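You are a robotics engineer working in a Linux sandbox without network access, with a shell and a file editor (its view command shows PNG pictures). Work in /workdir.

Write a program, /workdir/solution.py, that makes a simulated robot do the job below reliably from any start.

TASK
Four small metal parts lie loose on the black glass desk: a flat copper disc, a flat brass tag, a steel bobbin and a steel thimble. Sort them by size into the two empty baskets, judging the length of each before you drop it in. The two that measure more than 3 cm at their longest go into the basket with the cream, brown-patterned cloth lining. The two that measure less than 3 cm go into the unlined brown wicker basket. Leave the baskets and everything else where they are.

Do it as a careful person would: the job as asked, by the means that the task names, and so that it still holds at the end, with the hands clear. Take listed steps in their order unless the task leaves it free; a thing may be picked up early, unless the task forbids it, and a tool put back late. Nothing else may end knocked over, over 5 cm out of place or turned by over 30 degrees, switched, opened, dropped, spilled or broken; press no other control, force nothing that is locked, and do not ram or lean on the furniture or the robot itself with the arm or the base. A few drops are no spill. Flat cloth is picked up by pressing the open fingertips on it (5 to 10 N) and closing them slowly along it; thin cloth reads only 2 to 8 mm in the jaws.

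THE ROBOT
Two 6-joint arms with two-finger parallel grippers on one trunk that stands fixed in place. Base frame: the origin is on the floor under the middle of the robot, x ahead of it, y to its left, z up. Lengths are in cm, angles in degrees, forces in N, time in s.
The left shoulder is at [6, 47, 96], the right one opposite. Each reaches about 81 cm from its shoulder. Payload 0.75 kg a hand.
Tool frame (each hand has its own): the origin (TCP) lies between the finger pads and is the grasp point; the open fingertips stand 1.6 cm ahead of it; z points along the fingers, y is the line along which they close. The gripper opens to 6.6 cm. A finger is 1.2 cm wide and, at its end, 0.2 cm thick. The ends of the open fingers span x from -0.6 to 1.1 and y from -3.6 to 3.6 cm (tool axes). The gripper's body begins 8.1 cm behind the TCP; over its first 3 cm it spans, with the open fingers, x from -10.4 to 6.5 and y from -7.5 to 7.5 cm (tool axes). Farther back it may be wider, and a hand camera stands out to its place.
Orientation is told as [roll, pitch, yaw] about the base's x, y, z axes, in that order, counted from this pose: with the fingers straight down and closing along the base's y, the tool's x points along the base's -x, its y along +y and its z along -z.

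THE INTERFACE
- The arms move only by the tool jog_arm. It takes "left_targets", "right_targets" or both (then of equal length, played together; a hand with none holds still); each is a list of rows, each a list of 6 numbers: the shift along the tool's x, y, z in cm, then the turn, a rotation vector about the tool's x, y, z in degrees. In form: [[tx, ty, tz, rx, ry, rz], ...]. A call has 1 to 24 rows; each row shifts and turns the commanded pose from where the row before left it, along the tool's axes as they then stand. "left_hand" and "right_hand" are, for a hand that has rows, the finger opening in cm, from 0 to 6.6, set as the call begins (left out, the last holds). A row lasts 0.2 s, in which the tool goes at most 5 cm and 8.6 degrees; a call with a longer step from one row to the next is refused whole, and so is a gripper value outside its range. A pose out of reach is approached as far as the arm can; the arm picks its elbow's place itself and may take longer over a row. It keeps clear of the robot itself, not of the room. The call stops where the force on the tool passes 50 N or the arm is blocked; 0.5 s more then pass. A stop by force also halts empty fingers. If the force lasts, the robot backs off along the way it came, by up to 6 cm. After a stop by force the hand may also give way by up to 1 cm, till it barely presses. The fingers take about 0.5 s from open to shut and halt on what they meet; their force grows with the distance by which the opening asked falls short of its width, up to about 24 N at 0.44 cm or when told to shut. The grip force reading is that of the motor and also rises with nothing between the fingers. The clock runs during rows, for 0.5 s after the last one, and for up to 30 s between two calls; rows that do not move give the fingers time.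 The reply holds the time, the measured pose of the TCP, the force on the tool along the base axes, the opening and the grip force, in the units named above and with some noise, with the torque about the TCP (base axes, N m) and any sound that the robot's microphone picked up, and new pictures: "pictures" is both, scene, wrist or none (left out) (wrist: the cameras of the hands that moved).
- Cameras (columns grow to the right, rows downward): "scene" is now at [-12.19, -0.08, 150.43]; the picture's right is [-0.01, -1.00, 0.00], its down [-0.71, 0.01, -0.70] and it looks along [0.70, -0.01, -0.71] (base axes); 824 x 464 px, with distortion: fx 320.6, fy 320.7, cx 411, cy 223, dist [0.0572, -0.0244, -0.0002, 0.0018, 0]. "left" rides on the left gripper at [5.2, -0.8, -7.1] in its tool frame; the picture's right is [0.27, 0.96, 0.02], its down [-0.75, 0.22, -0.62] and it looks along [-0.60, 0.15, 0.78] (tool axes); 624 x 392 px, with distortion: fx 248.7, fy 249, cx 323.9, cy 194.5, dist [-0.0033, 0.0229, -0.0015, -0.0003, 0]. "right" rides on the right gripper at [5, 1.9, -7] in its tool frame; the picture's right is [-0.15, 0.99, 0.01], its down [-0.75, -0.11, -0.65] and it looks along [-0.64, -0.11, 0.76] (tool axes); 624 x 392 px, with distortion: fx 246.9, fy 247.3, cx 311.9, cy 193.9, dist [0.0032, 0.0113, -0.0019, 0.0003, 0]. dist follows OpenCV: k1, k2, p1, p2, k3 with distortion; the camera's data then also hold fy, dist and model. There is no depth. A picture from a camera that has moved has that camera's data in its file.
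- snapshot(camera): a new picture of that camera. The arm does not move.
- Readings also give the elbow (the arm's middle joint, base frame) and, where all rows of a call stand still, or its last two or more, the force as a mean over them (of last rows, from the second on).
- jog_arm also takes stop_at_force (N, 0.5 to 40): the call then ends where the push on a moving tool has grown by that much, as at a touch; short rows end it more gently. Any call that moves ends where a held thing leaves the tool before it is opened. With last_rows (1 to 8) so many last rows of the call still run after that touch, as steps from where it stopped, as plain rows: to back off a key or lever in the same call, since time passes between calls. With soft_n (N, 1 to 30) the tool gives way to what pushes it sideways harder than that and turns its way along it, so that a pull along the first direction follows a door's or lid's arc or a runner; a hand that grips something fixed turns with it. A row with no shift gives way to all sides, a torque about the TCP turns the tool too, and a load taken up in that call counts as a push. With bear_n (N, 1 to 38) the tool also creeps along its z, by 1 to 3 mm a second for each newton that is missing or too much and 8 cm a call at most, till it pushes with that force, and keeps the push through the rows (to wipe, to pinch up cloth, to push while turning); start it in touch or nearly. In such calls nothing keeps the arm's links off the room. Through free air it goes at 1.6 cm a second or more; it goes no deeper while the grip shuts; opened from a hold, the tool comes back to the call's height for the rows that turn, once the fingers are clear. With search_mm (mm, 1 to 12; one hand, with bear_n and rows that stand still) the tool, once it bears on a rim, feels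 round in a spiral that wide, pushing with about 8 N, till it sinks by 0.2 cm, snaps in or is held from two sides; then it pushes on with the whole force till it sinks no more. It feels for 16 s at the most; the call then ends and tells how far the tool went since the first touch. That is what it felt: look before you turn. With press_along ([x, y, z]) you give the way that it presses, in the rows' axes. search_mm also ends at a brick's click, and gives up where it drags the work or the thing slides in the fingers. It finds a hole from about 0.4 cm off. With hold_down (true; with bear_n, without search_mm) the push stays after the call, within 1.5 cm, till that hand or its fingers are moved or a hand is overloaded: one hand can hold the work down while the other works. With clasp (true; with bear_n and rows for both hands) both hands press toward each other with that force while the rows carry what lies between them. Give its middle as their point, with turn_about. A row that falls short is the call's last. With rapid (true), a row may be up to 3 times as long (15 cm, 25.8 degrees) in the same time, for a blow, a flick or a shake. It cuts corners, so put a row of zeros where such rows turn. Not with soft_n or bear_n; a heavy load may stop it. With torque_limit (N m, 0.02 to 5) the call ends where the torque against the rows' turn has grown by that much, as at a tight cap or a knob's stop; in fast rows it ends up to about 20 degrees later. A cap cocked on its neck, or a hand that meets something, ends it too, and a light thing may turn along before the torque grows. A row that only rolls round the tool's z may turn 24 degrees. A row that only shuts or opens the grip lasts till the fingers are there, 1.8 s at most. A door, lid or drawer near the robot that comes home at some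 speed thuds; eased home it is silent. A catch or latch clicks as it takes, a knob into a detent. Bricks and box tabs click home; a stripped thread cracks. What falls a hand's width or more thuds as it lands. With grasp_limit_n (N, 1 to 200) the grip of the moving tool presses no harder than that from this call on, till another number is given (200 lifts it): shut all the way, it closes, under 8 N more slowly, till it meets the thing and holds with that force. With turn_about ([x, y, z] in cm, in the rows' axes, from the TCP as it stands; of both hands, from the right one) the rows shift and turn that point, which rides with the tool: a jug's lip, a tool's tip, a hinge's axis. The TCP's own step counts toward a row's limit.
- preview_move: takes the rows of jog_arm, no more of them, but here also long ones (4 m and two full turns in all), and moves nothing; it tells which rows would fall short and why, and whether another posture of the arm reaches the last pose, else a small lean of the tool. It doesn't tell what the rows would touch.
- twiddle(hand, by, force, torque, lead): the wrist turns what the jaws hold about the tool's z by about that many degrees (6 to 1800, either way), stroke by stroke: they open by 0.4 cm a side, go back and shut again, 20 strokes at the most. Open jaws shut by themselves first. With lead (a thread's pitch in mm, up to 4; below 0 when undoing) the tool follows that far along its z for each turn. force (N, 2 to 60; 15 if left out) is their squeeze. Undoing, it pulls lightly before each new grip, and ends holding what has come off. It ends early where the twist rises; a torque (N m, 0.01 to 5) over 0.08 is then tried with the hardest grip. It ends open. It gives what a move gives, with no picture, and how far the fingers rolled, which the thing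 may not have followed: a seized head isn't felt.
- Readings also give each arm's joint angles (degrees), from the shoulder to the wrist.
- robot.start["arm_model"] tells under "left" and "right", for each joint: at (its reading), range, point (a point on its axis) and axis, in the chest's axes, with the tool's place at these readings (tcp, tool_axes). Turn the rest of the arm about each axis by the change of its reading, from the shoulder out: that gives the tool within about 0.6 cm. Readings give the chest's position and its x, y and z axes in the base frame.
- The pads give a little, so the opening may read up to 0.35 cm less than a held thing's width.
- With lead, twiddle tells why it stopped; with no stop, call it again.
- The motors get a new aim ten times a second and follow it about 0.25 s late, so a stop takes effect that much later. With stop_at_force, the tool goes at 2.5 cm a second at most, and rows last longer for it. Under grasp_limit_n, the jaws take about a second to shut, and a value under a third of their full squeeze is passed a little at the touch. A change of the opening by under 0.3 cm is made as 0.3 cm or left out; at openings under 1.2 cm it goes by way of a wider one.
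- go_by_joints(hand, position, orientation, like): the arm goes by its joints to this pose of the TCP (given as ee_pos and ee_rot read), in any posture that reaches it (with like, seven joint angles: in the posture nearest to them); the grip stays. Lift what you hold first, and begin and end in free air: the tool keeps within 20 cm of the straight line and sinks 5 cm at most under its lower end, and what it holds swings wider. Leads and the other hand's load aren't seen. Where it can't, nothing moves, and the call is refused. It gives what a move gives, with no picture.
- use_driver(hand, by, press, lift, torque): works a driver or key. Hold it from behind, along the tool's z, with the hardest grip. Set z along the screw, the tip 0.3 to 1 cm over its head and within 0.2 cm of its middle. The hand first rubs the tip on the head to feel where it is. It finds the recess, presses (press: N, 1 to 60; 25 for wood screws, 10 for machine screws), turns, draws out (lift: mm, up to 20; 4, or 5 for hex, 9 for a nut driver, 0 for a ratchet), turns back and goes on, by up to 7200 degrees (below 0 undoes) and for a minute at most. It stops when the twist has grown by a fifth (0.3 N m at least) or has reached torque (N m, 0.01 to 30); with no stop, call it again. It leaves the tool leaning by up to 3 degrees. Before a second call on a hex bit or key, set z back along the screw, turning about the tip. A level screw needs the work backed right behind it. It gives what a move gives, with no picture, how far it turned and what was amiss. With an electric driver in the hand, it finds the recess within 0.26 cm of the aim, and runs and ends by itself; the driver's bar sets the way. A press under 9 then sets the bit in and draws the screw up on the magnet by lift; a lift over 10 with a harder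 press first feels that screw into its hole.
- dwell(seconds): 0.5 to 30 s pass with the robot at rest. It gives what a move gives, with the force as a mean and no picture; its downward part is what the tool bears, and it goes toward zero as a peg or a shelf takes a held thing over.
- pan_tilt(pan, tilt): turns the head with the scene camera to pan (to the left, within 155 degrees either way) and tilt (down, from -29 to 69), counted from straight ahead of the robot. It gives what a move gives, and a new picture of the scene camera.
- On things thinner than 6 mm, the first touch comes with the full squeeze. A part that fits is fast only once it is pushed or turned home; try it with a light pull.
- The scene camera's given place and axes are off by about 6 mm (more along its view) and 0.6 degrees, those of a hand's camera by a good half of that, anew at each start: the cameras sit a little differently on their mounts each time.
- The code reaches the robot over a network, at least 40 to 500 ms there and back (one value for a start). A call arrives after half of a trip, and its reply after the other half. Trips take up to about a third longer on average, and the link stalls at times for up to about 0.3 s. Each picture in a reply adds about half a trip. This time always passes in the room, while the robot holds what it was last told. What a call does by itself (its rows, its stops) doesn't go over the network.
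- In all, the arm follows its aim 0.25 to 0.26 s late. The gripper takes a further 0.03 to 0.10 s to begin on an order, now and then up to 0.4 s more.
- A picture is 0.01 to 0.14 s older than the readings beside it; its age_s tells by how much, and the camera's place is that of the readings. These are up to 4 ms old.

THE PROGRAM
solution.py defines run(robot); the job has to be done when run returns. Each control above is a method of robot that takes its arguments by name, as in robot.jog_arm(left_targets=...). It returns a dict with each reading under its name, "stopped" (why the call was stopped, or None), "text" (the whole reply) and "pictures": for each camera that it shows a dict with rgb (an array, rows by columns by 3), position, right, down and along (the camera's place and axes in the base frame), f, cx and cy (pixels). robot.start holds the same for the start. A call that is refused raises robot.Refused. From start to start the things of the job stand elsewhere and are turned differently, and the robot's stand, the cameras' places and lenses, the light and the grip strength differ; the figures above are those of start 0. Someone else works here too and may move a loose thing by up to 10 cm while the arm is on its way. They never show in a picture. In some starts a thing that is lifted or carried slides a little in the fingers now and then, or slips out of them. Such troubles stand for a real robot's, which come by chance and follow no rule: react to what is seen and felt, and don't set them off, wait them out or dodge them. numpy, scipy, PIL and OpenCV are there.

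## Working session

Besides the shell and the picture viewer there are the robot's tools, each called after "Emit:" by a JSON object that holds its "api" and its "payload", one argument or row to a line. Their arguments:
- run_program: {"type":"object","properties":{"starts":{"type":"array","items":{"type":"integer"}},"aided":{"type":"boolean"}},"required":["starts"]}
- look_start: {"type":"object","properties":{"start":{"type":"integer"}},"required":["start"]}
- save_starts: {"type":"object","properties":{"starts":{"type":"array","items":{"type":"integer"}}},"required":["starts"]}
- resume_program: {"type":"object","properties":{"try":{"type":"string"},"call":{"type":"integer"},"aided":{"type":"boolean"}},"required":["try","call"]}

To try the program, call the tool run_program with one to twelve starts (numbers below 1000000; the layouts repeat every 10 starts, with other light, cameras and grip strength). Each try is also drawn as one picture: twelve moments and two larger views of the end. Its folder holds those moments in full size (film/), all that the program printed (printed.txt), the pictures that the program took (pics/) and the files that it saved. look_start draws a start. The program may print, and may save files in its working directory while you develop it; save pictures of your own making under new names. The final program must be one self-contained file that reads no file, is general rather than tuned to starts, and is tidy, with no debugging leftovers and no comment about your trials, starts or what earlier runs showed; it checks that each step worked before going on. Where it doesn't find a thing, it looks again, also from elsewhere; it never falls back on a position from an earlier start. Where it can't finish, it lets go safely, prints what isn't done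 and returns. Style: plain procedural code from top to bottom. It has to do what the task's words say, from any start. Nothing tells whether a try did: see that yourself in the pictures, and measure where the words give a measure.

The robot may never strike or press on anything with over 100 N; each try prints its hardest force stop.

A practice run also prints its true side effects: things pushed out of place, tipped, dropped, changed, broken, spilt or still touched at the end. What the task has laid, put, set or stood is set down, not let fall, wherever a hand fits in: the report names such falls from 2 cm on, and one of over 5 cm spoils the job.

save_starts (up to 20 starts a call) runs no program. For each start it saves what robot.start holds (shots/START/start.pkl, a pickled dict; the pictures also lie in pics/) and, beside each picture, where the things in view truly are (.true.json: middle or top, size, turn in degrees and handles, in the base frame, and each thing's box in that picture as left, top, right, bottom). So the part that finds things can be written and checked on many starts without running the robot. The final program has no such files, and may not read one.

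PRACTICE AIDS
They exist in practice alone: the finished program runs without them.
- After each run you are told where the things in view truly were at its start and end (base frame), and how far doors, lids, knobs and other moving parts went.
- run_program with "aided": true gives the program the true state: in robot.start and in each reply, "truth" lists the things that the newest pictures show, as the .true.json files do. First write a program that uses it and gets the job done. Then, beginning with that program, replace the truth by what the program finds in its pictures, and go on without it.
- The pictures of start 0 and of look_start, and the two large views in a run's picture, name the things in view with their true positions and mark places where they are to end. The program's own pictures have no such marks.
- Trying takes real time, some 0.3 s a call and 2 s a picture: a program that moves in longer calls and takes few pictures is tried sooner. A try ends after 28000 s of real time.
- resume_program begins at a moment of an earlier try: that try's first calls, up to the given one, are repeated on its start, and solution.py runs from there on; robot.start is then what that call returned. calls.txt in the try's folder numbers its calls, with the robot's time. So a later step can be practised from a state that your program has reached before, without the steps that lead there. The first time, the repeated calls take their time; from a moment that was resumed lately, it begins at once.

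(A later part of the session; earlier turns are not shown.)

View /workdir/dev/m0.png

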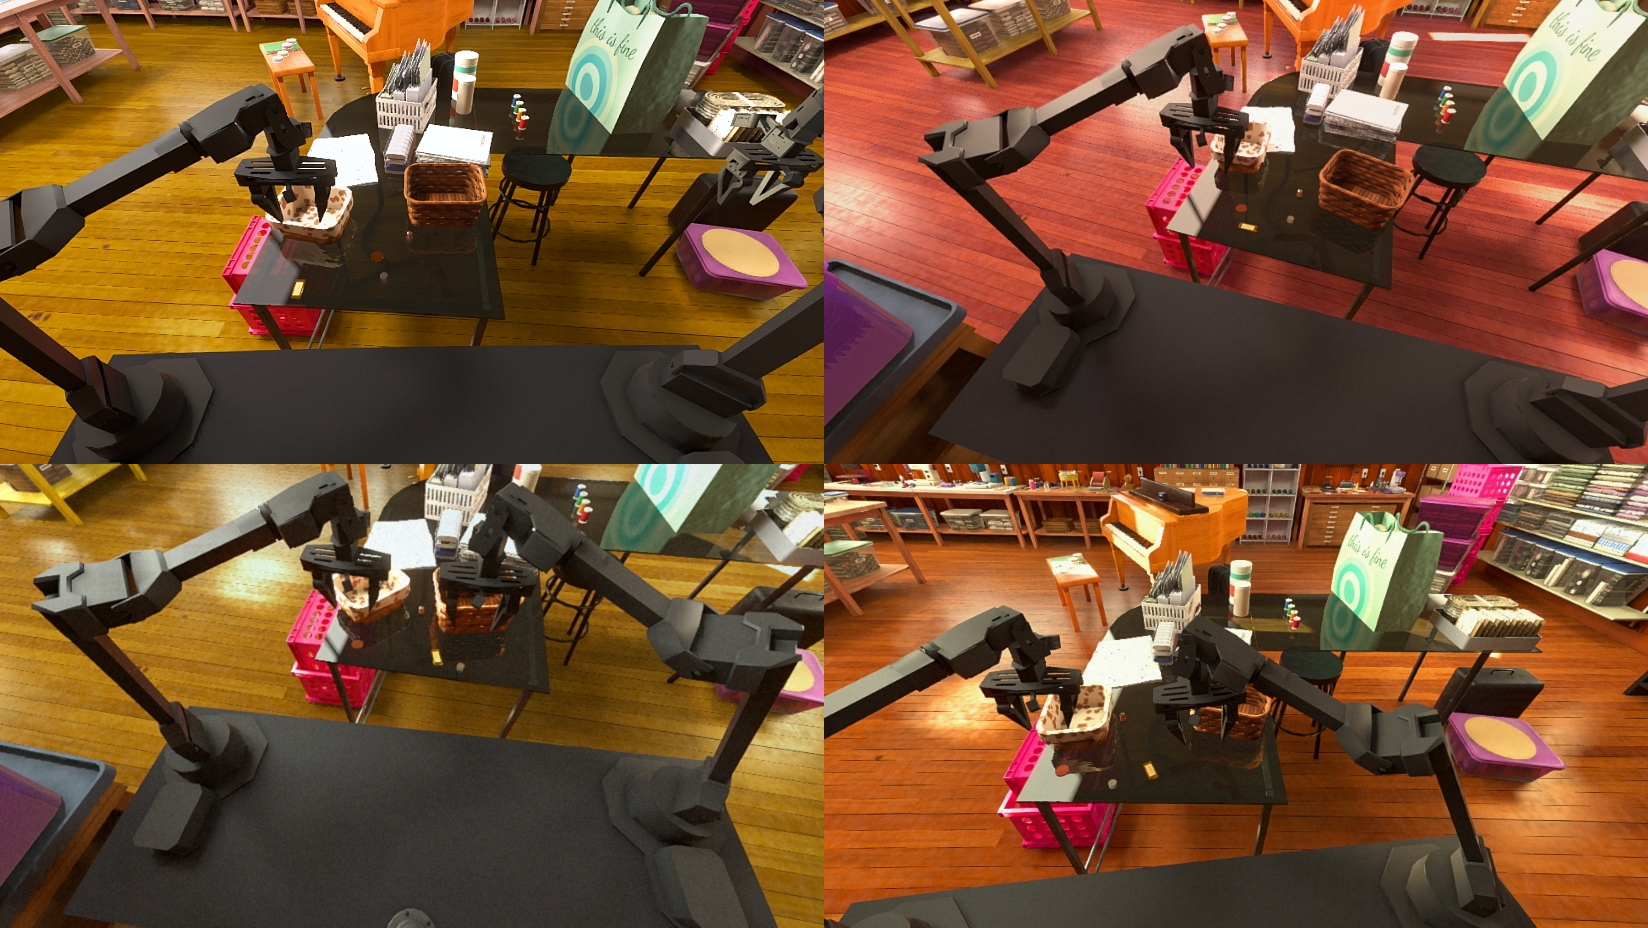

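View /workdir/dev/m1.png

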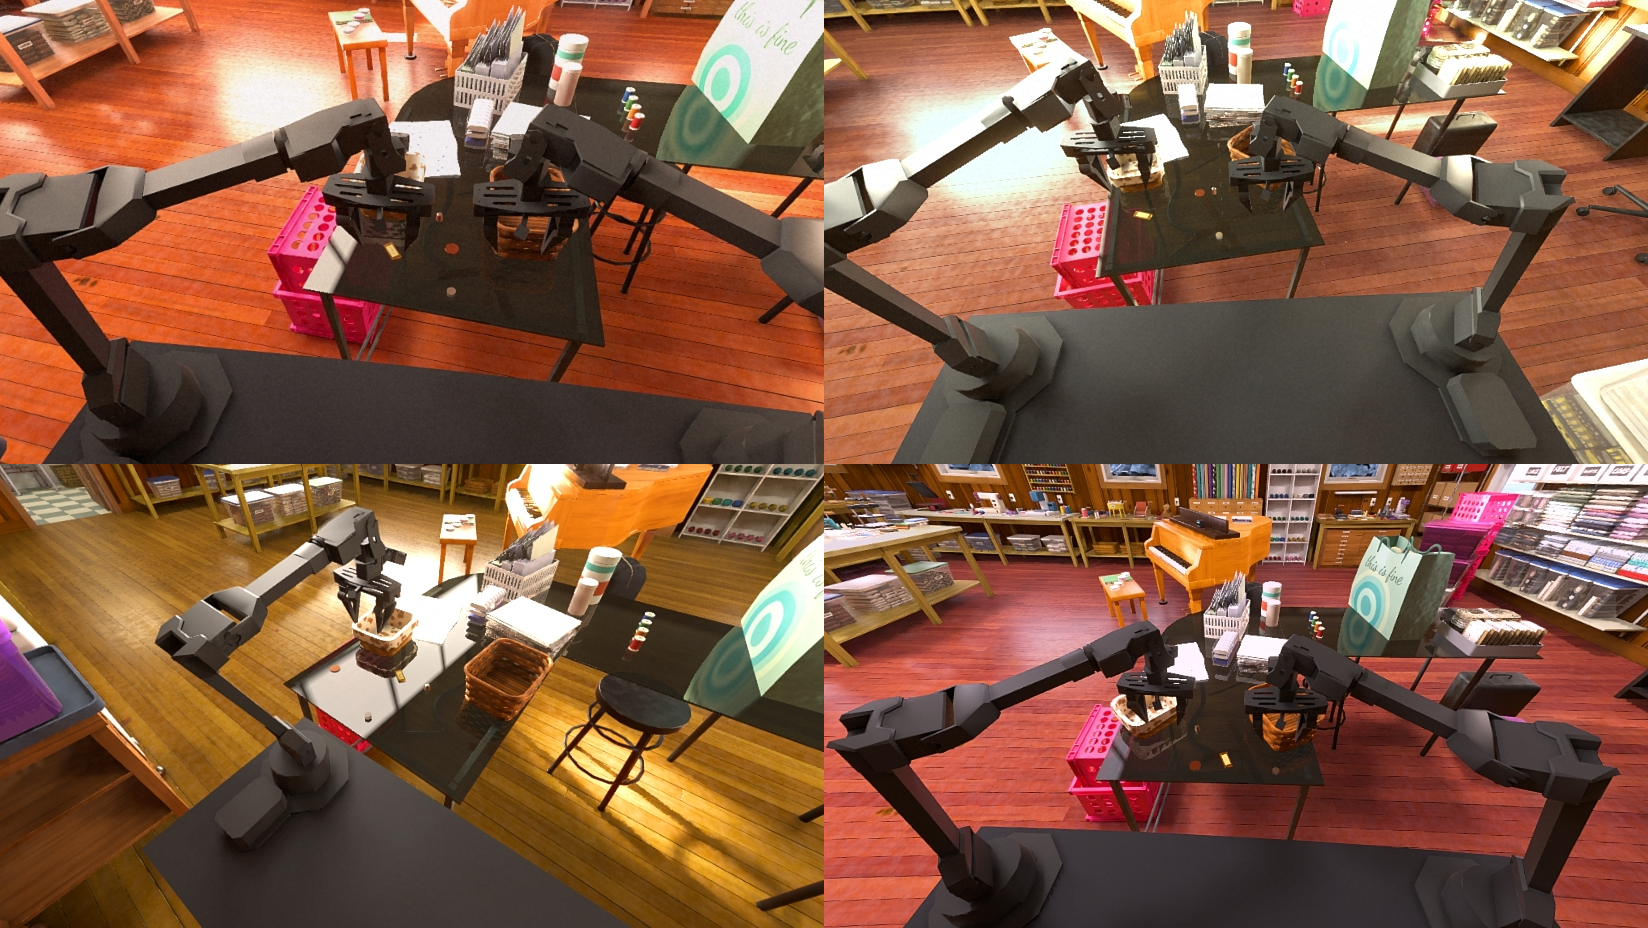

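View /workdir/dev/m2.png

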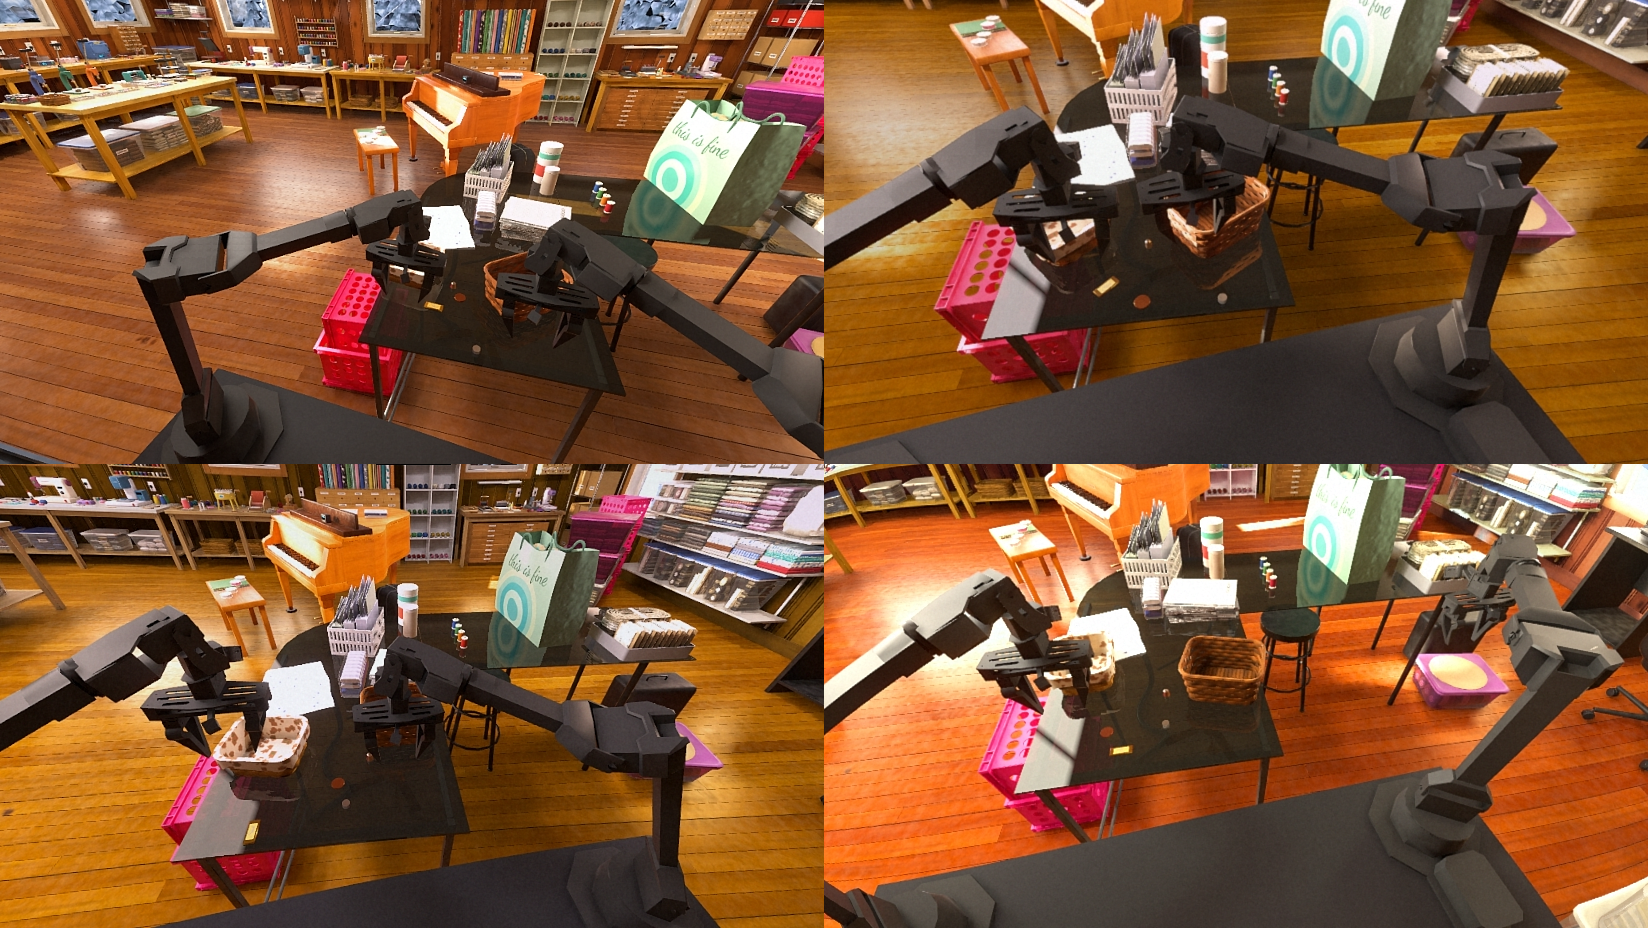

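```bash
cd /workdir; python3 -c "
import cv2,numpy as np
ims=[cv2.imread(f'shots/{s}/pics/000_{c}.png') for s,c in [(1,'left'),(2,'left'),(2,'right'),(3,'left'),(4,'left'),(4,'right'),(6,'left'),(7,'left'),(9,'right')]]
cv2.imwrite(f'dev/w0.png',np.vstack([np.hstack(ims[:3]),np.hstack(ims[3:6]),np.hstack(ims[6:])]))
import pickle
for s in range(20):
    d=pickle.load(open(f'shots/{s}/start.pkl','rb'))
    o=[]
    for h in ('left','right'):
        p=d['pictures'][h]; m=d['arm_model'][h]; A=np.array(m['tool_axes'])
        o+=[np.round(A@(p['position']-np.array(d[h+'_ee_pos'])),1),np.round(A@p['along'],2),np.round(A@p['right'],2),p['f']]
    print(s,*o, d['pictures']['scene']['position'],d['pictures']['scene']['f'],d['pictures']['scene']['rgb'].shape,d['chest position'])
"
```

```text
0 [ 5.2 -0.9 -7. ] [-0.6   0.15  0.78] [0.26 0.96 0.02] 248.7 [ 5.   1.9 -7. ] [-0.64 -0.11  0.76] [-0.15  0.99  0.01] 246.9 [-1.2190e+01 -8.0000e-02  1.5043e+02] 320.6 (464, 824, 3) [0.0, -0.02, 95.99]
1 [ 5.1 -1.2 -7.3] [-0.61  0.13  0.78] [0.27 0.96 0.06] 248.0 [ 5.3  2.1 -7.2] [-0.6  -0.18  0.78] [-0.21  0.98  0.06] 225.4 [-13.07   1.97 149.51] 291.7 (464, 824, 3) [-0.01, -0.0, 96.0]
2 [ 5.3 -1.  -7. ] [-0.58  0.09  0.81] [0.2  0.98 0.03] 223.4 [ 5.1  0.9 -7.1] [-0.61 -0.22  0.76] [-0.35  0.94 -0.01] 257.6 [-13.28   0.95 149.02] 304.6 (464, 824, 3) [-0.0, 0.0, 96.01]
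3 [ 5.7 -0.9 -7.1] [-0.51  0.19  0.84] [ 0.28  0.96 -0.05] 267.1 [ 5.2  1.3 -7.3] [-0.63 -0.14  0.76] [-0.31  0.95 -0.08] 258.4 [-11.67  -0.96 151.53] 321.3 (464, 824, 3) [-0.01, 0.0, 96.0]
4 [ 5.  -1.  -6.9] [-0.54  0.18  0.82] [0.32 0.95 0.  ] 278.9 [ 4.9  1.6 -7. ] [-0.57 -0.12  0.81] [-0.24  0.97 -0.02] 232.1 [-12.25   0.8  150.4 ] 370.0 (464, 824, 3) [-0.01, 0.0, 96.0]
5 [ 5.1 -1.9 -7.3] [-0.55  0.14  0.82] [0.32 0.95 0.06] 244.9 [ 4.6  0.7 -6.3] [-0.6  -0.21  0.77] [-0.36  0.93 -0.03] 256.1 [-12.71  -0.41 149.66] 291.9 (464, 824, 3) [0.0, 0.0, 96.01]
6 [ 5.1 -1.9 -6.9] [-0.59  0.13  0.8 ] [ 0.18  0.98 -0.03] 247.5 [ 5.5  1.8 -7.1] [-0.57 -0.13  0.81] [-0.2   0.98  0.01] 265.3 [-13.56   5.03 150.83] 315.3 (464, 824, 3) [0.01, 0.01, 96.0]
7 [ 5.  -1.  -6.7] [-0.5   0.2   0.84] [ 0.27  0.96 -0.07] 261.8 [ 5.1  1.6 -6.7] [-0.57 -0.14  0.81] [-0.27  0.96 -0.03] 220.0 [-11.69   0.47 151.41] 277.5 (464, 824, 3) [0.0, -0.0, 95.99]
8 [ 5.4 -1.1 -7.2] [-0.52  0.14  0.84] [0.27 0.96 0.01] 269.0 [ 5.2  1.7 -7.3] [-0.6  -0.14  0.78] [-0.23  0.97 -0.  ] 270.7 [-11.71   2.58 152.23] 312.1 (464, 824, 3) [0.01, 0.0, 96.01]
9 [ 5.  -1.6 -6.8] [-0.55  0.17  0.82] [ 0.29  0.96 -0.  ] 268.4 [ 5.2  1.3 -6.9] [-0.57 -0.11  0.82] [-0.3   0.95 -0.08] 265.5 [-12.55  -1.85 150.19] 362.3 (464, 824, 3) [0.0, 0.0, 95.99]
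10 [ 4.8 -1.1 -6.6] [-0.53  0.14  0.84] [ 0.22  0.97 -0.02] 269.6 [ 4.8  1.2 -6.9] [-0.63 -0.14  0.76] [-0.19  0.98  0.03] 217.2 [-11.74  -1.53 151.58] 305.9 (464, 824, 3) [0.01, -0.01, 96.0]
11 [ 5.5 -0.9 -7.3] [-0.51  0.15  0.84] [ 0.19  0.98 -0.05] 273.1 [ 5.7  1.4 -7.1] [-0.54 -0.12  0.83] [-0.32  0.94 -0.08] 304.5 [-12.45  -1.83 150.34] 316.1 (464, 824, 3) [0.01, -0.01, 96.0]
12 [ 5.6 -1.5 -7.2] [-0.63  0.23  0.75] [ 0.27  0.96 -0.07] 262.2 [ 5.   1.8 -6.8] [-0.5  -0.19  0.84] [-0.21  0.97  0.1 ] 258.6 [-11.76   0.65 151.28] 373.0 (464, 824, 3) [-0.01, -0.0, 96.0]
13 [ 5.8 -1.2 -7.3] [-0.63  0.19  0.75] [ 0.26  0.96 -0.02] 227.5 [ 5.2  1.6 -7.1] [-0.54 -0.1   0.83] [-0.22  0.97 -0.03] 280.4 [-11.61  -0.93 151.68] 322.7 (464, 824, 3) [0.01, -0.0, 96.0]
14 [ 5.3 -1.  -6.9] [-0.58  0.14  0.8 ] [0.25 0.97 0.01] 233.6 [ 5.1  1.6 -7. ] [-0.58 -0.09  0.81] [-0.17  0.98 -0.02] 233.3 [-11.89   1.64 151.28] 320.1 (464, 824, 3) [-0.0, 0.01, 95.99]
15 [ 5.5 -1.2 -7.1] [-0.63  0.2   0.75] [ 0.3   0.95 -0.  ] 297.5 [ 5.7  1.1 -7.1] [-0.58 -0.16  0.8 ] [-0.33  0.94 -0.05] 249.4 [-12.4   -0.37 150.11] 327.0 (464, 824, 3) [0.01, -0.0, 96.01]
16 [ 5.4 -1.7 -7.1] [-0.53  0.11  0.84] [0.31 0.95 0.08] 227.0 [ 4.7  1.7 -7.1] [-0.6  -0.21  0.78] [-0.3   0.95  0.03] 284.5 [-13.18   5.46 152.06] 366.7 (464, 824, 3) [0.0, 0.0, 96.02]
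17 [ 4.8 -1.5 -7.2] [-0.5   0.18  0.85] [0.36 0.93 0.02] 278.0 [ 5.4  1.4 -7. ] [-0.62 -0.16  0.77] [-0.21  0.98  0.04] 243.7 [-11.46  -0.21 151.94] 307.6 (464, 824, 3) [0.01, -0.0, 95.99]
18 [ 4.6 -1.2 -6.8] [-0.62  0.23  0.75] [0.36 0.93 0.01] 287.9 [ 5.   1.8 -7.2] [-0.53 -0.21  0.82] [-0.36  0.93  0.01] 245.3 [-12.55   0.15 149.87] 353.0 (464, 824, 3) [-0.04, 0.02, 95.98]
19 [ 5.  -1.9 -7.2] [-0.58  0.21  0.79] [ 0.28  0.96 -0.05] 289.5 [ 5.3  1.  -6.8] [-0.59 -0.1   0.8 ] [-0.2   0.98 -0.03] 274.8 [-13.03  -0.29 149.24] 280.1 (464, 824, 3) [0.0, -0.0, 96.0]
```

View /workdir/dev/w0.png

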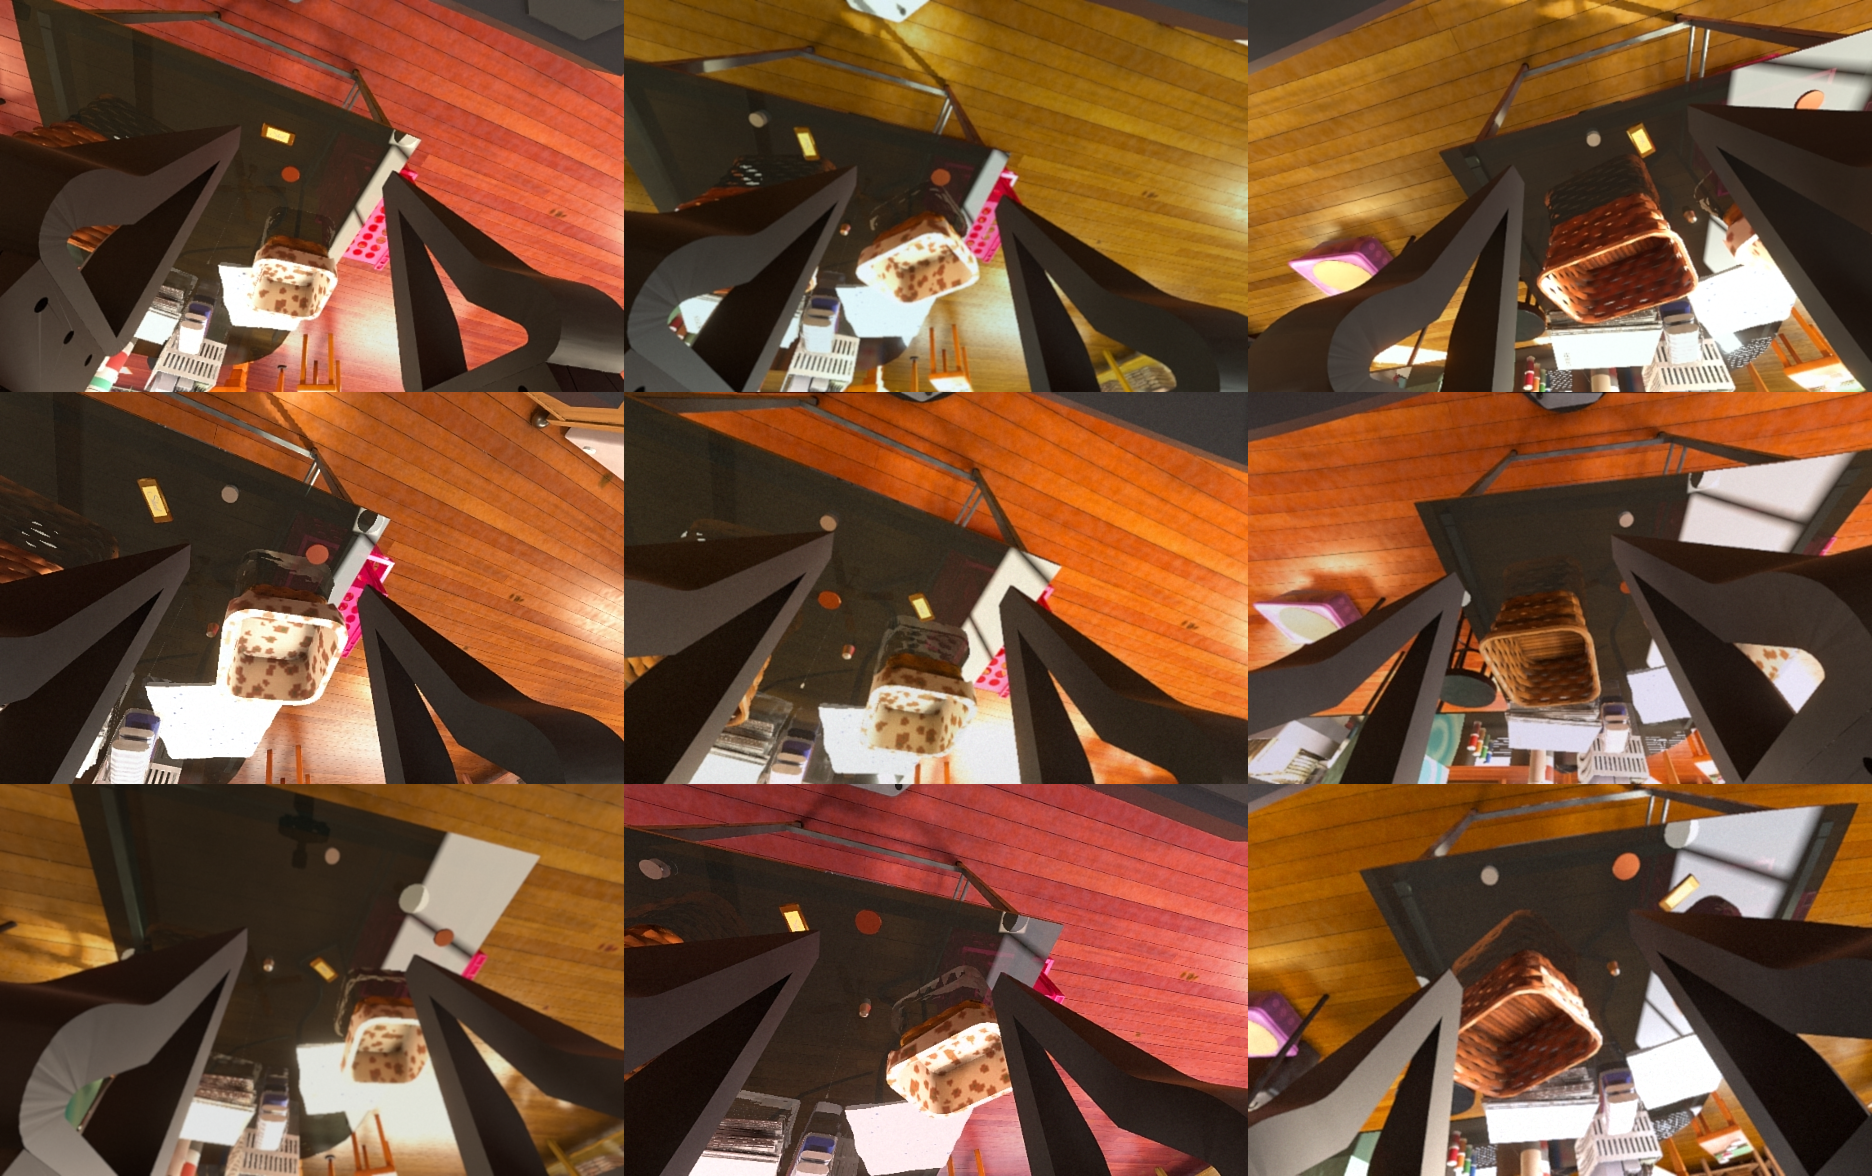

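```bash
cd /workdir; cat > dev/base.py <<'EOF'
import numpy as np, cv2, pickle, os, time
from scipy.spatial.transform import Rotation as Rot
DOWN = np.diag([-1.0, 1.0, -1.0])
LOG = []
def pose_of(r, h):
    return np.array(r[h + "_ee_pos"], float), Rot.from_euler("xyz", r[h + "_ee_rot"], degrees=True).as_matrix() @ DOWN
def ori(yaw, lean=0.0, roll=0.0):
    return Rot.from_euler("ZYX", [yaw, -lean, roll], degrees=True).as_matrix() @ DOWN
def rows_to(p0, R0, p1, R1, step=3.0, turn=7.0):
    rv = Rot.from_matrix(R0.T @ R1).as_rotvec()
    n = int(max(1, np.ceil(np.linalg.norm(p1 - p0) / step), np.ceil(np.degrees(np.linalg.norm(rv)) / turn)))
    out = []
    for i in range(n):
        R = R0 @ Rot.from_rotvec(rv * i / n).as_matrix()
        out.append([float(v) for v in np.r_[R.T @ (p1 - p0) / n, np.degrees(rv) / n]])
    return out
def log(tag, r, **kw):
    d = dict(r); d['tag'] = tag; d.update(kw)
    d['pictures'] = {c: dict(p, rgb=cv2.imencode('.png', np.asarray(p['rgb'], np.uint8))[1]) for c, p in (r.get('pictures') or {}).items()}
    LOG.append(d)
def save():
    pickle.dump(LOG, open('log.pkl', 'wb'))
CMD = {}
def goto(robot, h, p, R, tag='', step=3.0, **kw):
    p = np.array(p, float)
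    rows = rows_to(*CMD[h], p, R, step) + [[0.0] * 6]
    pics = kw.pop('pictures', None)
    while rows:
        k = dict(kw)
        if len(rows) <= 24 and pics: k['pictures'] = pics
        r = robot.jog_arm(**{h + '_targets': rows[:24]}, **k)
        rows = rows[24:]
        if r['stopped']: break
    CMD[h] = (p, R)
    q, Q = pose_of(r, h)
    print(tag, h, 't', r['time_s'], 'cmd', p.round(2), 'err', (q - p).round(2), 'rot', np.degrees(Rot.from_matrix(Q @ R.T).as_rotvec()).round(1), 'F', r[h + '_force'], 'w', r[h + '_gripper_width'], r['stopped'])
    log(tag, r, cmd=(p, R), hand=h)
    return r
EOF
cat > dev/e1.py <<'EOF'
def run(robot):
    print(os.getcwd(), os.listdir('.'), os.path.exists('/workdir/dev/base.py'))
    s = robot.start; log('start', s)
    print(s['truth'])
    for h in ('left', 'right'): CMD[h] = pose_of(s, h)
    for i in range(2): r = goto(robot, 'left', *CMD['left'], 'zero')
    print(r['text'])
    goto(robot, 'left', [23, 64, 115], ori(45), 'park')
    goto(robot, 'right', [23, -64, 115], ori(-45), 'park')
    for pan in (-30, 40, 5):
        r = robot.pan_tilt(pan=pan, tilt=45); log('scene', r)
    print(r['text'])
    pv = robot.preview_move(left_targets=rows_to(*CMD['left'], np.array([70, 5, 85.]), ori(-30), 400, 180))
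    print(pv)
    for p, R in [([35, 25, 105], ori(-30)), ([42, 15, 105], ori(-30)), ([42, 15, 95], ori(-30)), ([38, 12, 95], ori(0)), ([40, 20, 95], ori(-60)),
                 ([40, 20, 95], ori(-40, 20)), ([40, 20, 95], ori(-40, -25)), ([40, 20, 95], ori(-40, 0)), ([40, 20, 100], ori(30, 0)), ([40, 20, 100], ori(-110, 0)),([45, 15, 100], ori(-40, 0))]:
        goto(robot, 'left', p, R, 'view', pictures='wrist')
    goto(robot, 'left', [23, 64, 115], ori(45), 'park')
    for p, R in [([33, -10, 105], ori(45)), ([38, -3, 105], ori(45)), ([38, -3, 95], ori(45)), ([38, -3, 95], ori(45, 20)), ([38, -3, 98], ori(15, 0))]:
        goto(robot, 'right', p, R, 'view', pictures='wrist')
    save()
EOF
cat dev/base.py dev/e1.py > solution.py
```

```text
(no output)
```

Emit:
{"api": "run_program", "payload": {
  "starts": [0],
  "aided": true
}}

```text
start 0: the program ran to its end; ended at 61 s after 25 calls; force stops 0; side effects: none; picture: runs/002_start0/film.png
truly, at the start (base frame, cm): thimble middle [53.8, -1.1, 79.3], turned 122.0 degrees; wicker basket middle [66.0, -12.0, 83.9], turned 179.0 degrees; steel bobbin middle [39.0, 6.1, 78.7], turned 23.0 degrees; brass fob middle [35.9, 28.4, 78.3], turned -2.0 degrees; lined basket middle [60.0, 28.3, 82.4], turned -103.0 degrees; copper disc middle [46.4, 8.4, 78.3], turned -78.0 degrees
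truly, at the end (base frame, cm): thimble middle [53.8, -1.1, 79.3], turned 122.0 degrees; wicker basket middle [66.0, -12.0, 83.9], turned 179.0 degrees; steel bobbin middle [39.0, 6.1, 78.7], turned 23.0 degrees; brass fob middle [35.9, 28.4, 78.3], turned -2.0 degrees; lined basket middle [60.0, 28.3, 82.4], turned -103.0 degrees; copper disc middle [46.4, 8.4, 78.3], turned -78.0 degrees
{'name': 'steel bobbin', 'centre': [39.0, 6.1, 78.7], 'size': [2.1, 2.1, 1.2], 'yaw': 23.0, 'tilt': 0, 'foot_top_z': [78.1, 79.3]}, {'name': 'brass fob', 'centre': [35.9, 28.4, 78.3], 'size': [6.0, 2.6, 0.4], 'yaw': -2.0, 'tilt': 0, 'foot_top_z': [78.1, 78.5]}, {'name': 'lined basket', 'centre': [60.0, 28.3, 82.4], 'size': [21.2, 18.2, 8.6], 'yaw': -103.0, 'tilt': 0, 'foot_top_z': [78.1, 86.7]}, {'name': 'copper disc', 'centre': [46.4, 8.4, 78.3], 'size': [3.6, 3.6, 0.3], 'yaw': -78.0, 'tilt': 0, 'foot_top_z': [78.1, 78.4]}], 'pictures': {}}
view left t 17.9 cmd [ 35.  25. 105.] err [-0.26  0.24  0.15] rot [-0.5 -0.1  0.4] F [-9.8, 9.1, -5.8] w 6.61 None
view left t 19.9 cmd [ 42.  15. 105.] err [-0.07  0.08  0.22] rot [-0.4  0.1 -0.1] F [-17.2, 15.5, -10.7] w 6.61 None
view left t 21.7 cmd [42. 15. 95.] err [ 0.04 -0.1   0.58] rot [-0.7 -0.2 -0. ] F [3.7, -2.0, 5.3] w 6.61 None
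view left t 23.7 cmd [38. 12. 95.] err [ 0.09  0.04 -0.97] rot [ 0.7  0.8 -0.2] F [13.5, -14.3, 1.4] w 6.61 None
view left t 26.4 cmd [40. 20. 95.] err [-0.1  -0.23 -1.07] rot [ 0.7  1.1 -0.1] F [14.8, -12.5, 1.1] w 6.61 None
view left t 28.4 cmd [40. 20. 95.] err [ 0.03 -0.05 -0.92] rot [ 0.7  1.  -0.1] F [13.4, -9.2, -0.7] w 6.61 None
view left t 30.7 cmd [40. 20. 95.] err [-0.03  0.07  0.25] rot [-0.6 -0.1  0.2] F [-17.5, 14.8, -3.2] w 6.61 None
view left t 32.5 cmd [40. 20. 95.] err [-0.06 -0.12 -0.97] rot [ 0.6  1.  -0.1] F [15.3, -11.8, -0.1] w 6.61 None
view left t 35.7 cmd [ 40.  20. 100.] err [-0.03 -0.04 -1.49] rot [ 1.   1.6 -0.6] F [0.0, 0.0, -8.8] w 6.61 None
view left t 40.9 cmd [ 40.  20. 100.] err [ 0.06 -0.02 -1.13] rot [0.7 1.1 0. ] F [6.5, -4.9, -3.5] w 6.61 None
view left t 44.1 cmd [ 45.  15. 100.] err [-0.09  0.07  0.14] rot [-0.3 -0.1 -0.3] F [-18.8, 15.5, -7.5] w 6.61 None
park left t 48.9 cmd [ 23.  64. 115.] err [ 0.06  0.14 -0.54] rot [-1.3 -0.5 -0.2] F [-6.6, -8.0, -10.9] w 6.61 None
view right t 53.7 cmd [ 33. -10. 105.] err [-0.01 -0.21 -0.59] rot [-1.1 -0.7 -0.5] F [-12.3, -19.1, -10.5] w 6.61 None
view right t 55.2 cmd [ 38.  -3. 105.] err [-0.62 -1.03 -0.5 ] rot [-1.1 -0.6 -0.4] F [-7.3, -10.3, -3.6] w 6.61 None
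view right t 57.0 cmd [38. -3. 95.] err [-0.64 -1.11 -2.33] rot [-2.9  0.5  0.1] F [17.9, 24.9, 3.8] w 6.61 None
view right t 58.6 cmd [38. -3. 95.] err [-0.46 -1.21 -2.54] rot [-2.8  0.8  0.1] F [15.0, 19.0, -0.4] w 6.61 None
view right t 60.9 cmd [38. -3. 98.] err [-0.72 -1.16 -0.75] rot [-1.2 -0.3  0.4] F [-18.5, -24.5, -9.4] w 6.61 None
```

```bash
cd /workdir; ls runs/002_start0 runs/002_start0/*/; cut -c1-700 runs/002_start0/printed.txt | head -70; cat runs/002_start0/calls.txt | cut -c1-200 | head
```

```text
runs/002_start0:
calls.txt
film
film.png
log.pkl
pics
printed.txt
solution.py

runs/002_start0/film/:
00_0s.png
01_6s.png
02_10s.png
03_12s.png
04_14s.png
05_20s.png
06_33s.png
07_41s.png
08_49s.png
09_55s.png
10_61s.png
11_61s.png

runs/002_start0/pics/:
000_left.json
000_left.png
000_right.json
000_right.png
000_scene.json
000_scene.png
006_scene.json
006_scene.png
007_scene.json
007_scene.png
008_scene.json
008_scene.png
010_left.json
010_left.png
011_left.json
011_left.png
013_left.json
013_left.png
014_left.json
014_left.png
015_left.json
015_left.png
017_left.json
017_left.png
018_left.json
018_left.png
019_left.json
019_left.png
021_left.json
021_left.png
022_left.json
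022_left.png
024_left.json
024_left.png
027_right.json
027_right.png
028_right.json
028_right.png
030_right.json
030_right.png
031_right.json
031_right.png
032_right.json
032_right.png
/workdir/runs/002_start0 ['.link', 'solution.py', 'printed.txt', 'pics'] True
[{'name': 'thimble', 'centre': [53.8, -1.1, 79.3], 'size': [2.1, 2.1, 2.3], 'yaw': 122.0, 'tilt': 0, 'foot_top_z': [78.1, 80.4]}, {'name': 'wicker basket', 'centre': [66.0, -12.0, 83.9], 'size': [19.2, 24.2, 11.6], 'yaw': 179.0, 'tilt': 0, 'foot_top_z': [78.1, 89.7]}, {'name': 'steel bobbin', 'centre': [39.0, 6.1, 78.7], 'size': [2.1, 2.1, 1.2], 'yaw': 23.0, 'tilt': 0, 'foot_top_z': [78.1, 79.3]}, {'name': 'brass fob', 'centre': [35.9, 28.4, 78.3], 'size': [6.0, 2.6, 0.4], 'yaw': -2.0, 'tilt': 0, 'foot_top_z': [78.1, 78.5]}, {'name': 'lined basket', 'centre': [60.0, 28.3, 82.4], 'size': [21.2, 18.2, 8.6], 'yaw': -103.0, 'tilt': 0, 'foot_top_z': [78.1, 86.7]}, {'name': 'copper disc', 'centre'
zero left t 1.0 cmd [ 30.27  18.44 110.5 ] err [-0.04 -0.04  0.  ] rot [-0.1  0.1 -0.1] F [0.1, -2.1, 0.3] w 6.61 None
zero left t 2.1 cmd [ 30.27  18.44 110.5 ] err [-0.04 -0.04  0.  ] rot [-0.1  0.1 -0.1] F [0.4, -0.9, 0.4] w 6.61 None
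time_s: 2.1
left_ee_pos: [30.23, 18.4, 110.5]
left_ee_rot: [0.5, 0.5, -0.1]
left_force: [0.4, -0.9, 0.4]
left_mean force: [0.43, -1.69, 0.38]
left_torque: [-0.07, -0.14, 0.02]
left_gripper_width: 6.61
left_finger_force: 0.0
left_joint angles: [49.7, 4.2, 0.0, 76.2, 0.1, 100.3, 49.6]
left_elbow: [11.3, 40.79, 125.51]
right_ee_pos: [37.05, -66.3, 107.13]
right_ee_rot: [1.1, 1.8, 0.0]
right_force: [0.7, -0.7, 1.9]
right_mean force: [1.24, -0.35, 2.09]
right_torque: [0.1, 0.19, 0.0]
right_gripper_width: 6.61
right_finger_force: 0.1
right_joint angles: [-31.9, 2.7, 0.0, 84.6, 0.0, 94.9, -31.9]
right_elbow: [12.2, -50.89, 125.69]
left joints allow a turn about the tool's z of: [220.0, -120.0]
chest position: [0.0, -0.02, 95.99]
chest axes: [[1.0, 0.0, 0.0], [0.0, 1.0, 0.0], [0.0, 0.0, 1.0]]
head pan, tilt: [-0.5, 45.4]
park left t 6.2 cmd [ 23.  64. 115.] err [-0.17  0.07 -0.45] rot [-1.4 -0.4 -0.1] F [-6.3, -8.2, -9.8] w 6.61 None
park right t 8.4 cmd [ 23. -64. 115.] err [ 0.24 -0.13 -0.2 ] rot [ 0.2 -0.2  0.1] F [8.6, -8.3, 7.9] w 6.61 None
time_s: 13.8
left_ee_pos: [22.82, 64.08, 114.55]
left_ee_rot: [-1.1, 0.6, 44.9]
left_force: [-6.4, -5.3, -8.3]
left_torque: [0.09, -0.2, -0.05]
left_gripper_width: 6.61
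left_finger_force: 0.1
left_joint angles: [-46.4, -19.9, 0.0, 93.9, 1.2, 106.7, -1.2]
left_elbow: [2.8, 43.71, 126.21]
right_ee_pos: [23.24, -64.12, 114.8]
right_ee_rot: [0.3, 0.1, -44.9]
right_force: [9.0, -7.5, 5.6]
right_torque: [-0.24, -0.32, 0.07]
right_gripper_width: 6.61
right_finger_force: 0.1
right_joint angles: [-45.1, -19.6, 0.0, 93.1, 0.3, 106.6, -0.1]
right_elbow: [2.91, -43.89, 126.29]
chest position: [0.0, -0.02, 95.99]
chest axes: [[1.0, 0.0, 0.0], [0.0, 1.0, 0.0], [0.0, 0.0, 1.0]]
head pan, tilt: [5.1, 45.0]
{'stopped': None, 'text': 'left hand would fall short: row 1 (row 1: the arm is stretched; short by 21.3 cm and 20.0 degrees; no clear posture reaches the last pose from here)', 'left hand would fall short': 'row 1 (row 1: the arm is stretched; short by 21.3 cm and 20.0 degrees; no clear posture reaches the last pose from here)', 'truth': [{'name': 'thimble', 'centre': [53.8, -1.1, 79.3], 'size': [2.1, 2.1, 2.3], 'yaw': 122.0, 'tilt': 0, 'foot_top_z': [78.1, 80.4]}, {'name': 'wicker basket', 'centre': [66.0, -12.0, 83.9], 'size': [19.2, 24.2, 11.6], 'yaw': 179.0, 'tilt': 0, 'foot_top_z': [78.1, 89.7]}, {'name': 'steel bobbin', 'centre': [39.0, 6.1, 78.7], 'size': [2.1, 2.1, 1.2], 'yaw': 23.0
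view left t 17.9 cmd [ 35.  25. 105.] err [-0.26  0.24  0.15] rot [-0.5 -0.1  0.4] F [-9.8, 9.1, -5.8] w 6.61 None
view left t 19.9 cmd [ 42.  15. 105.] err [-0.07  0.08  0.22] rot [-0.4  0.1 -0.1] F [-17.2, 15.5, -10.7] w 6.61 None
view left t 21.7 cmd [42. 15. 95.] err [ 0.04 -0.1   0.58] rot [-0.7 -0.2 -0. ] F [3.7, -2.0, 5.3] w 6.61 None
view left t 23.7 cmd [38. 12. 95.] err [ 0.09  0.04 -0.97] rot [ 0.7  0.8 -0.2] F [13.5, -14.3, 1.4] w 6.61 None
view left t 26.4 cmd [40. 20. 95.] err [-0.1  -0.23 -1.07] rot [ 0.7  1.1 -0.1] F [14.8, -12.5, 1.1] w 6.61 None
view left t 28.4 cmd [40. 20. 95.] err [ 0.03 -0.05 -0.92] rot [ 0.7  1.  -0.1] F [13.4, -9.2, -0.7] w 6.61 None
view left t 30.7 cmd [40. 20. 95.] err [-0.03  0.07  0.25] rot [-0.6 -0.1  0.2] F [-17.5, 14.8, -3.2] w 6.61 None
view left t 32.5 cmd [40. 20. 95.] err [-0.06 -0.12 -0.97] rot [ 0.6  1.  -0.1] F [15.3, -11.8, -0.1] w 6.61 None
view left t 35.7 cmd [ 40.  20. 100.] err [-0.03 -0.04 -1.49] rot [ 1.   1.6 -0.6] F [0.0, 0.0, -8.8] w 6.61 None
view left t 40.9 cmd [ 40.  20. 100.] err [ 0.06 -0.02 -1.13] rot [0.7 1.1 0. ] F [6.5, -4.9, -3.5] w 6.61 None
view left t 44.1 cmd [ 45.  15. 100.] err [-0.09  0.07  0.14] rot [-0.3 -0.1 -0.3] F [-18.8, 15.5, -7.5] w 6.61 None
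park left t 48.9 cmd [ 23.  64. 115.] err [ 0.06  0.14 -0.54] rot [-1.3 -0.5 -0.2] F [-6.6, -8.0, -10.9] w 6.61 None
view right t 53.7 cmd [ 33. -10. 105.] err [-0.01 -0.21 -0.59] rot [-1.1 -0.7 -0.5] F [-12.3, -19.1, -10.5] w 6.61 None
view right t 55.2 cmd [ 38.  -3. 105.] err [-0.62 -1.03 -0.5 ] rot [-1.1 -0.6 -0.4] F [-7.3, -10.3, -3.6] w 6.61 None
view right t 57.0 cmd [38. -3. 95.] err [-0.64 -1.11 -2.33] rot [-2.9  0.5  0.1] F [17.9, 24.9, 3.8] w 6.61 None
view right t 58.6 cmd [38. -3. 95.] err [-0.46 -1.21 -2.54] rot [-2.8  0.8  0.1] F [15.0, 19.0, -0.4] w 6.61 None
view right t 60.9 cmd [38. -3. 98.] err [-0.72 -1.16 -0.75] rot [-1.2 -0.3  0.4] F [-18.5, -24.5, -9.4] w 6.61 None
1 1.0 s jog_arm
2 2.1 s jog_arm
3 6.2 s jog_arm
4 8.4 s jog_arm
5 10.0 s pan_tilt
6 12.1 s pan_tilt
7 13.8 s pan_tilt
8 14.0 s preview_move
9 17.9 s jog_arm
10 19.9 s jog_arm
```

View /workdir/runs/002_start0/film.png

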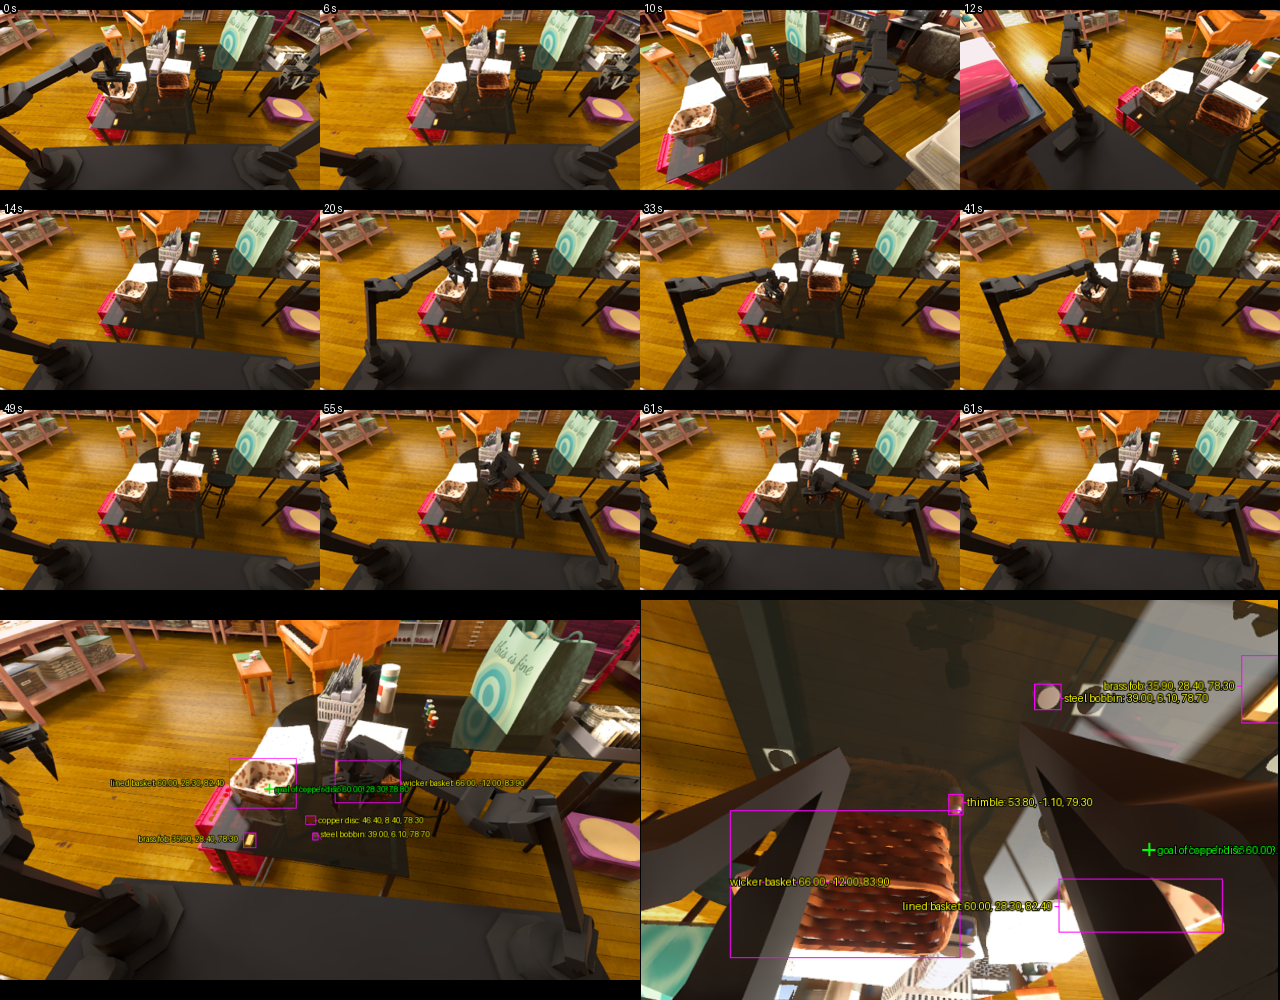

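```bash
cd /workdir; cat > dev/tools.py <<'EOF'
import pickle, cv2, numpy as np, glob, json
from scipy.spatial.transform import Rotation as Rot
def load(run):
    L = pickle.load(open(glob.glob(f'/workdir/runs/{run}*')[0] + '/log.pkl', 'rb'))
    for d in L:
        for c, p in d['pictures'].items():
            p['rgb'] = cv2.imdecode(p['rgb'], 1)
    return L
def K(p): return np.array([[p['f'], 0, p['cx']], [0, p['fy'], p['cy']], [0, 0, 1.]])
def proj(p, X):
    A = np.array([p['right'], p['down'], p['along']]); c = (np.atleast_2d(X) - p['position']) @ A.T
    return cv2.projectPoints(c.astype(float), np.zeros(3), np.zeros(3), K(p), np.array(p['dist'], float))[0][:, 0]
def sheet(ims, cols, name):
    h = max(i.shape[0] for i in ims); w = max(i.shape[1] for i in ims)
    out = np.zeros((h * ((len(ims) + cols - 1) // cols), w * cols, 3), np.uint8)
    for k, i in enumerate(ims):
        if i.ndim == 2: i = np.dstack([i] * 3)
        out[k // cols * h:k // cols * h + i.shape[0], k % cols * w:k % cols * w + i.shape[1]] = i
    cv2.imwrite('/workdir/dev/' + name, out[..., ::-1])
EOF
cd dev; python3 -c "
from tools import *
L=load('002'); T={t['name']:t for t in L[0]['truth']}
ims=[]
for d in L:
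    if d['tag']!='view':continue
    p=d['pictures'][d['hand']]; im=p['rgb'].copy()
    for n,t in T.items():
        if 'basket' in n: continue
        u=proj(p,t['centre'])[0]
        if abs(u).max()<2000: cv2.drawMarker(im,tuple(int(x) for x in u),(0,255,0),0,10)
    ims.append(cv2.resize(im,None,fx=.7,fy=.7,interpolation=cv2.INTER_AREA))
sheet(ims,4,'a.png')
"
```

```text
(no output)
```

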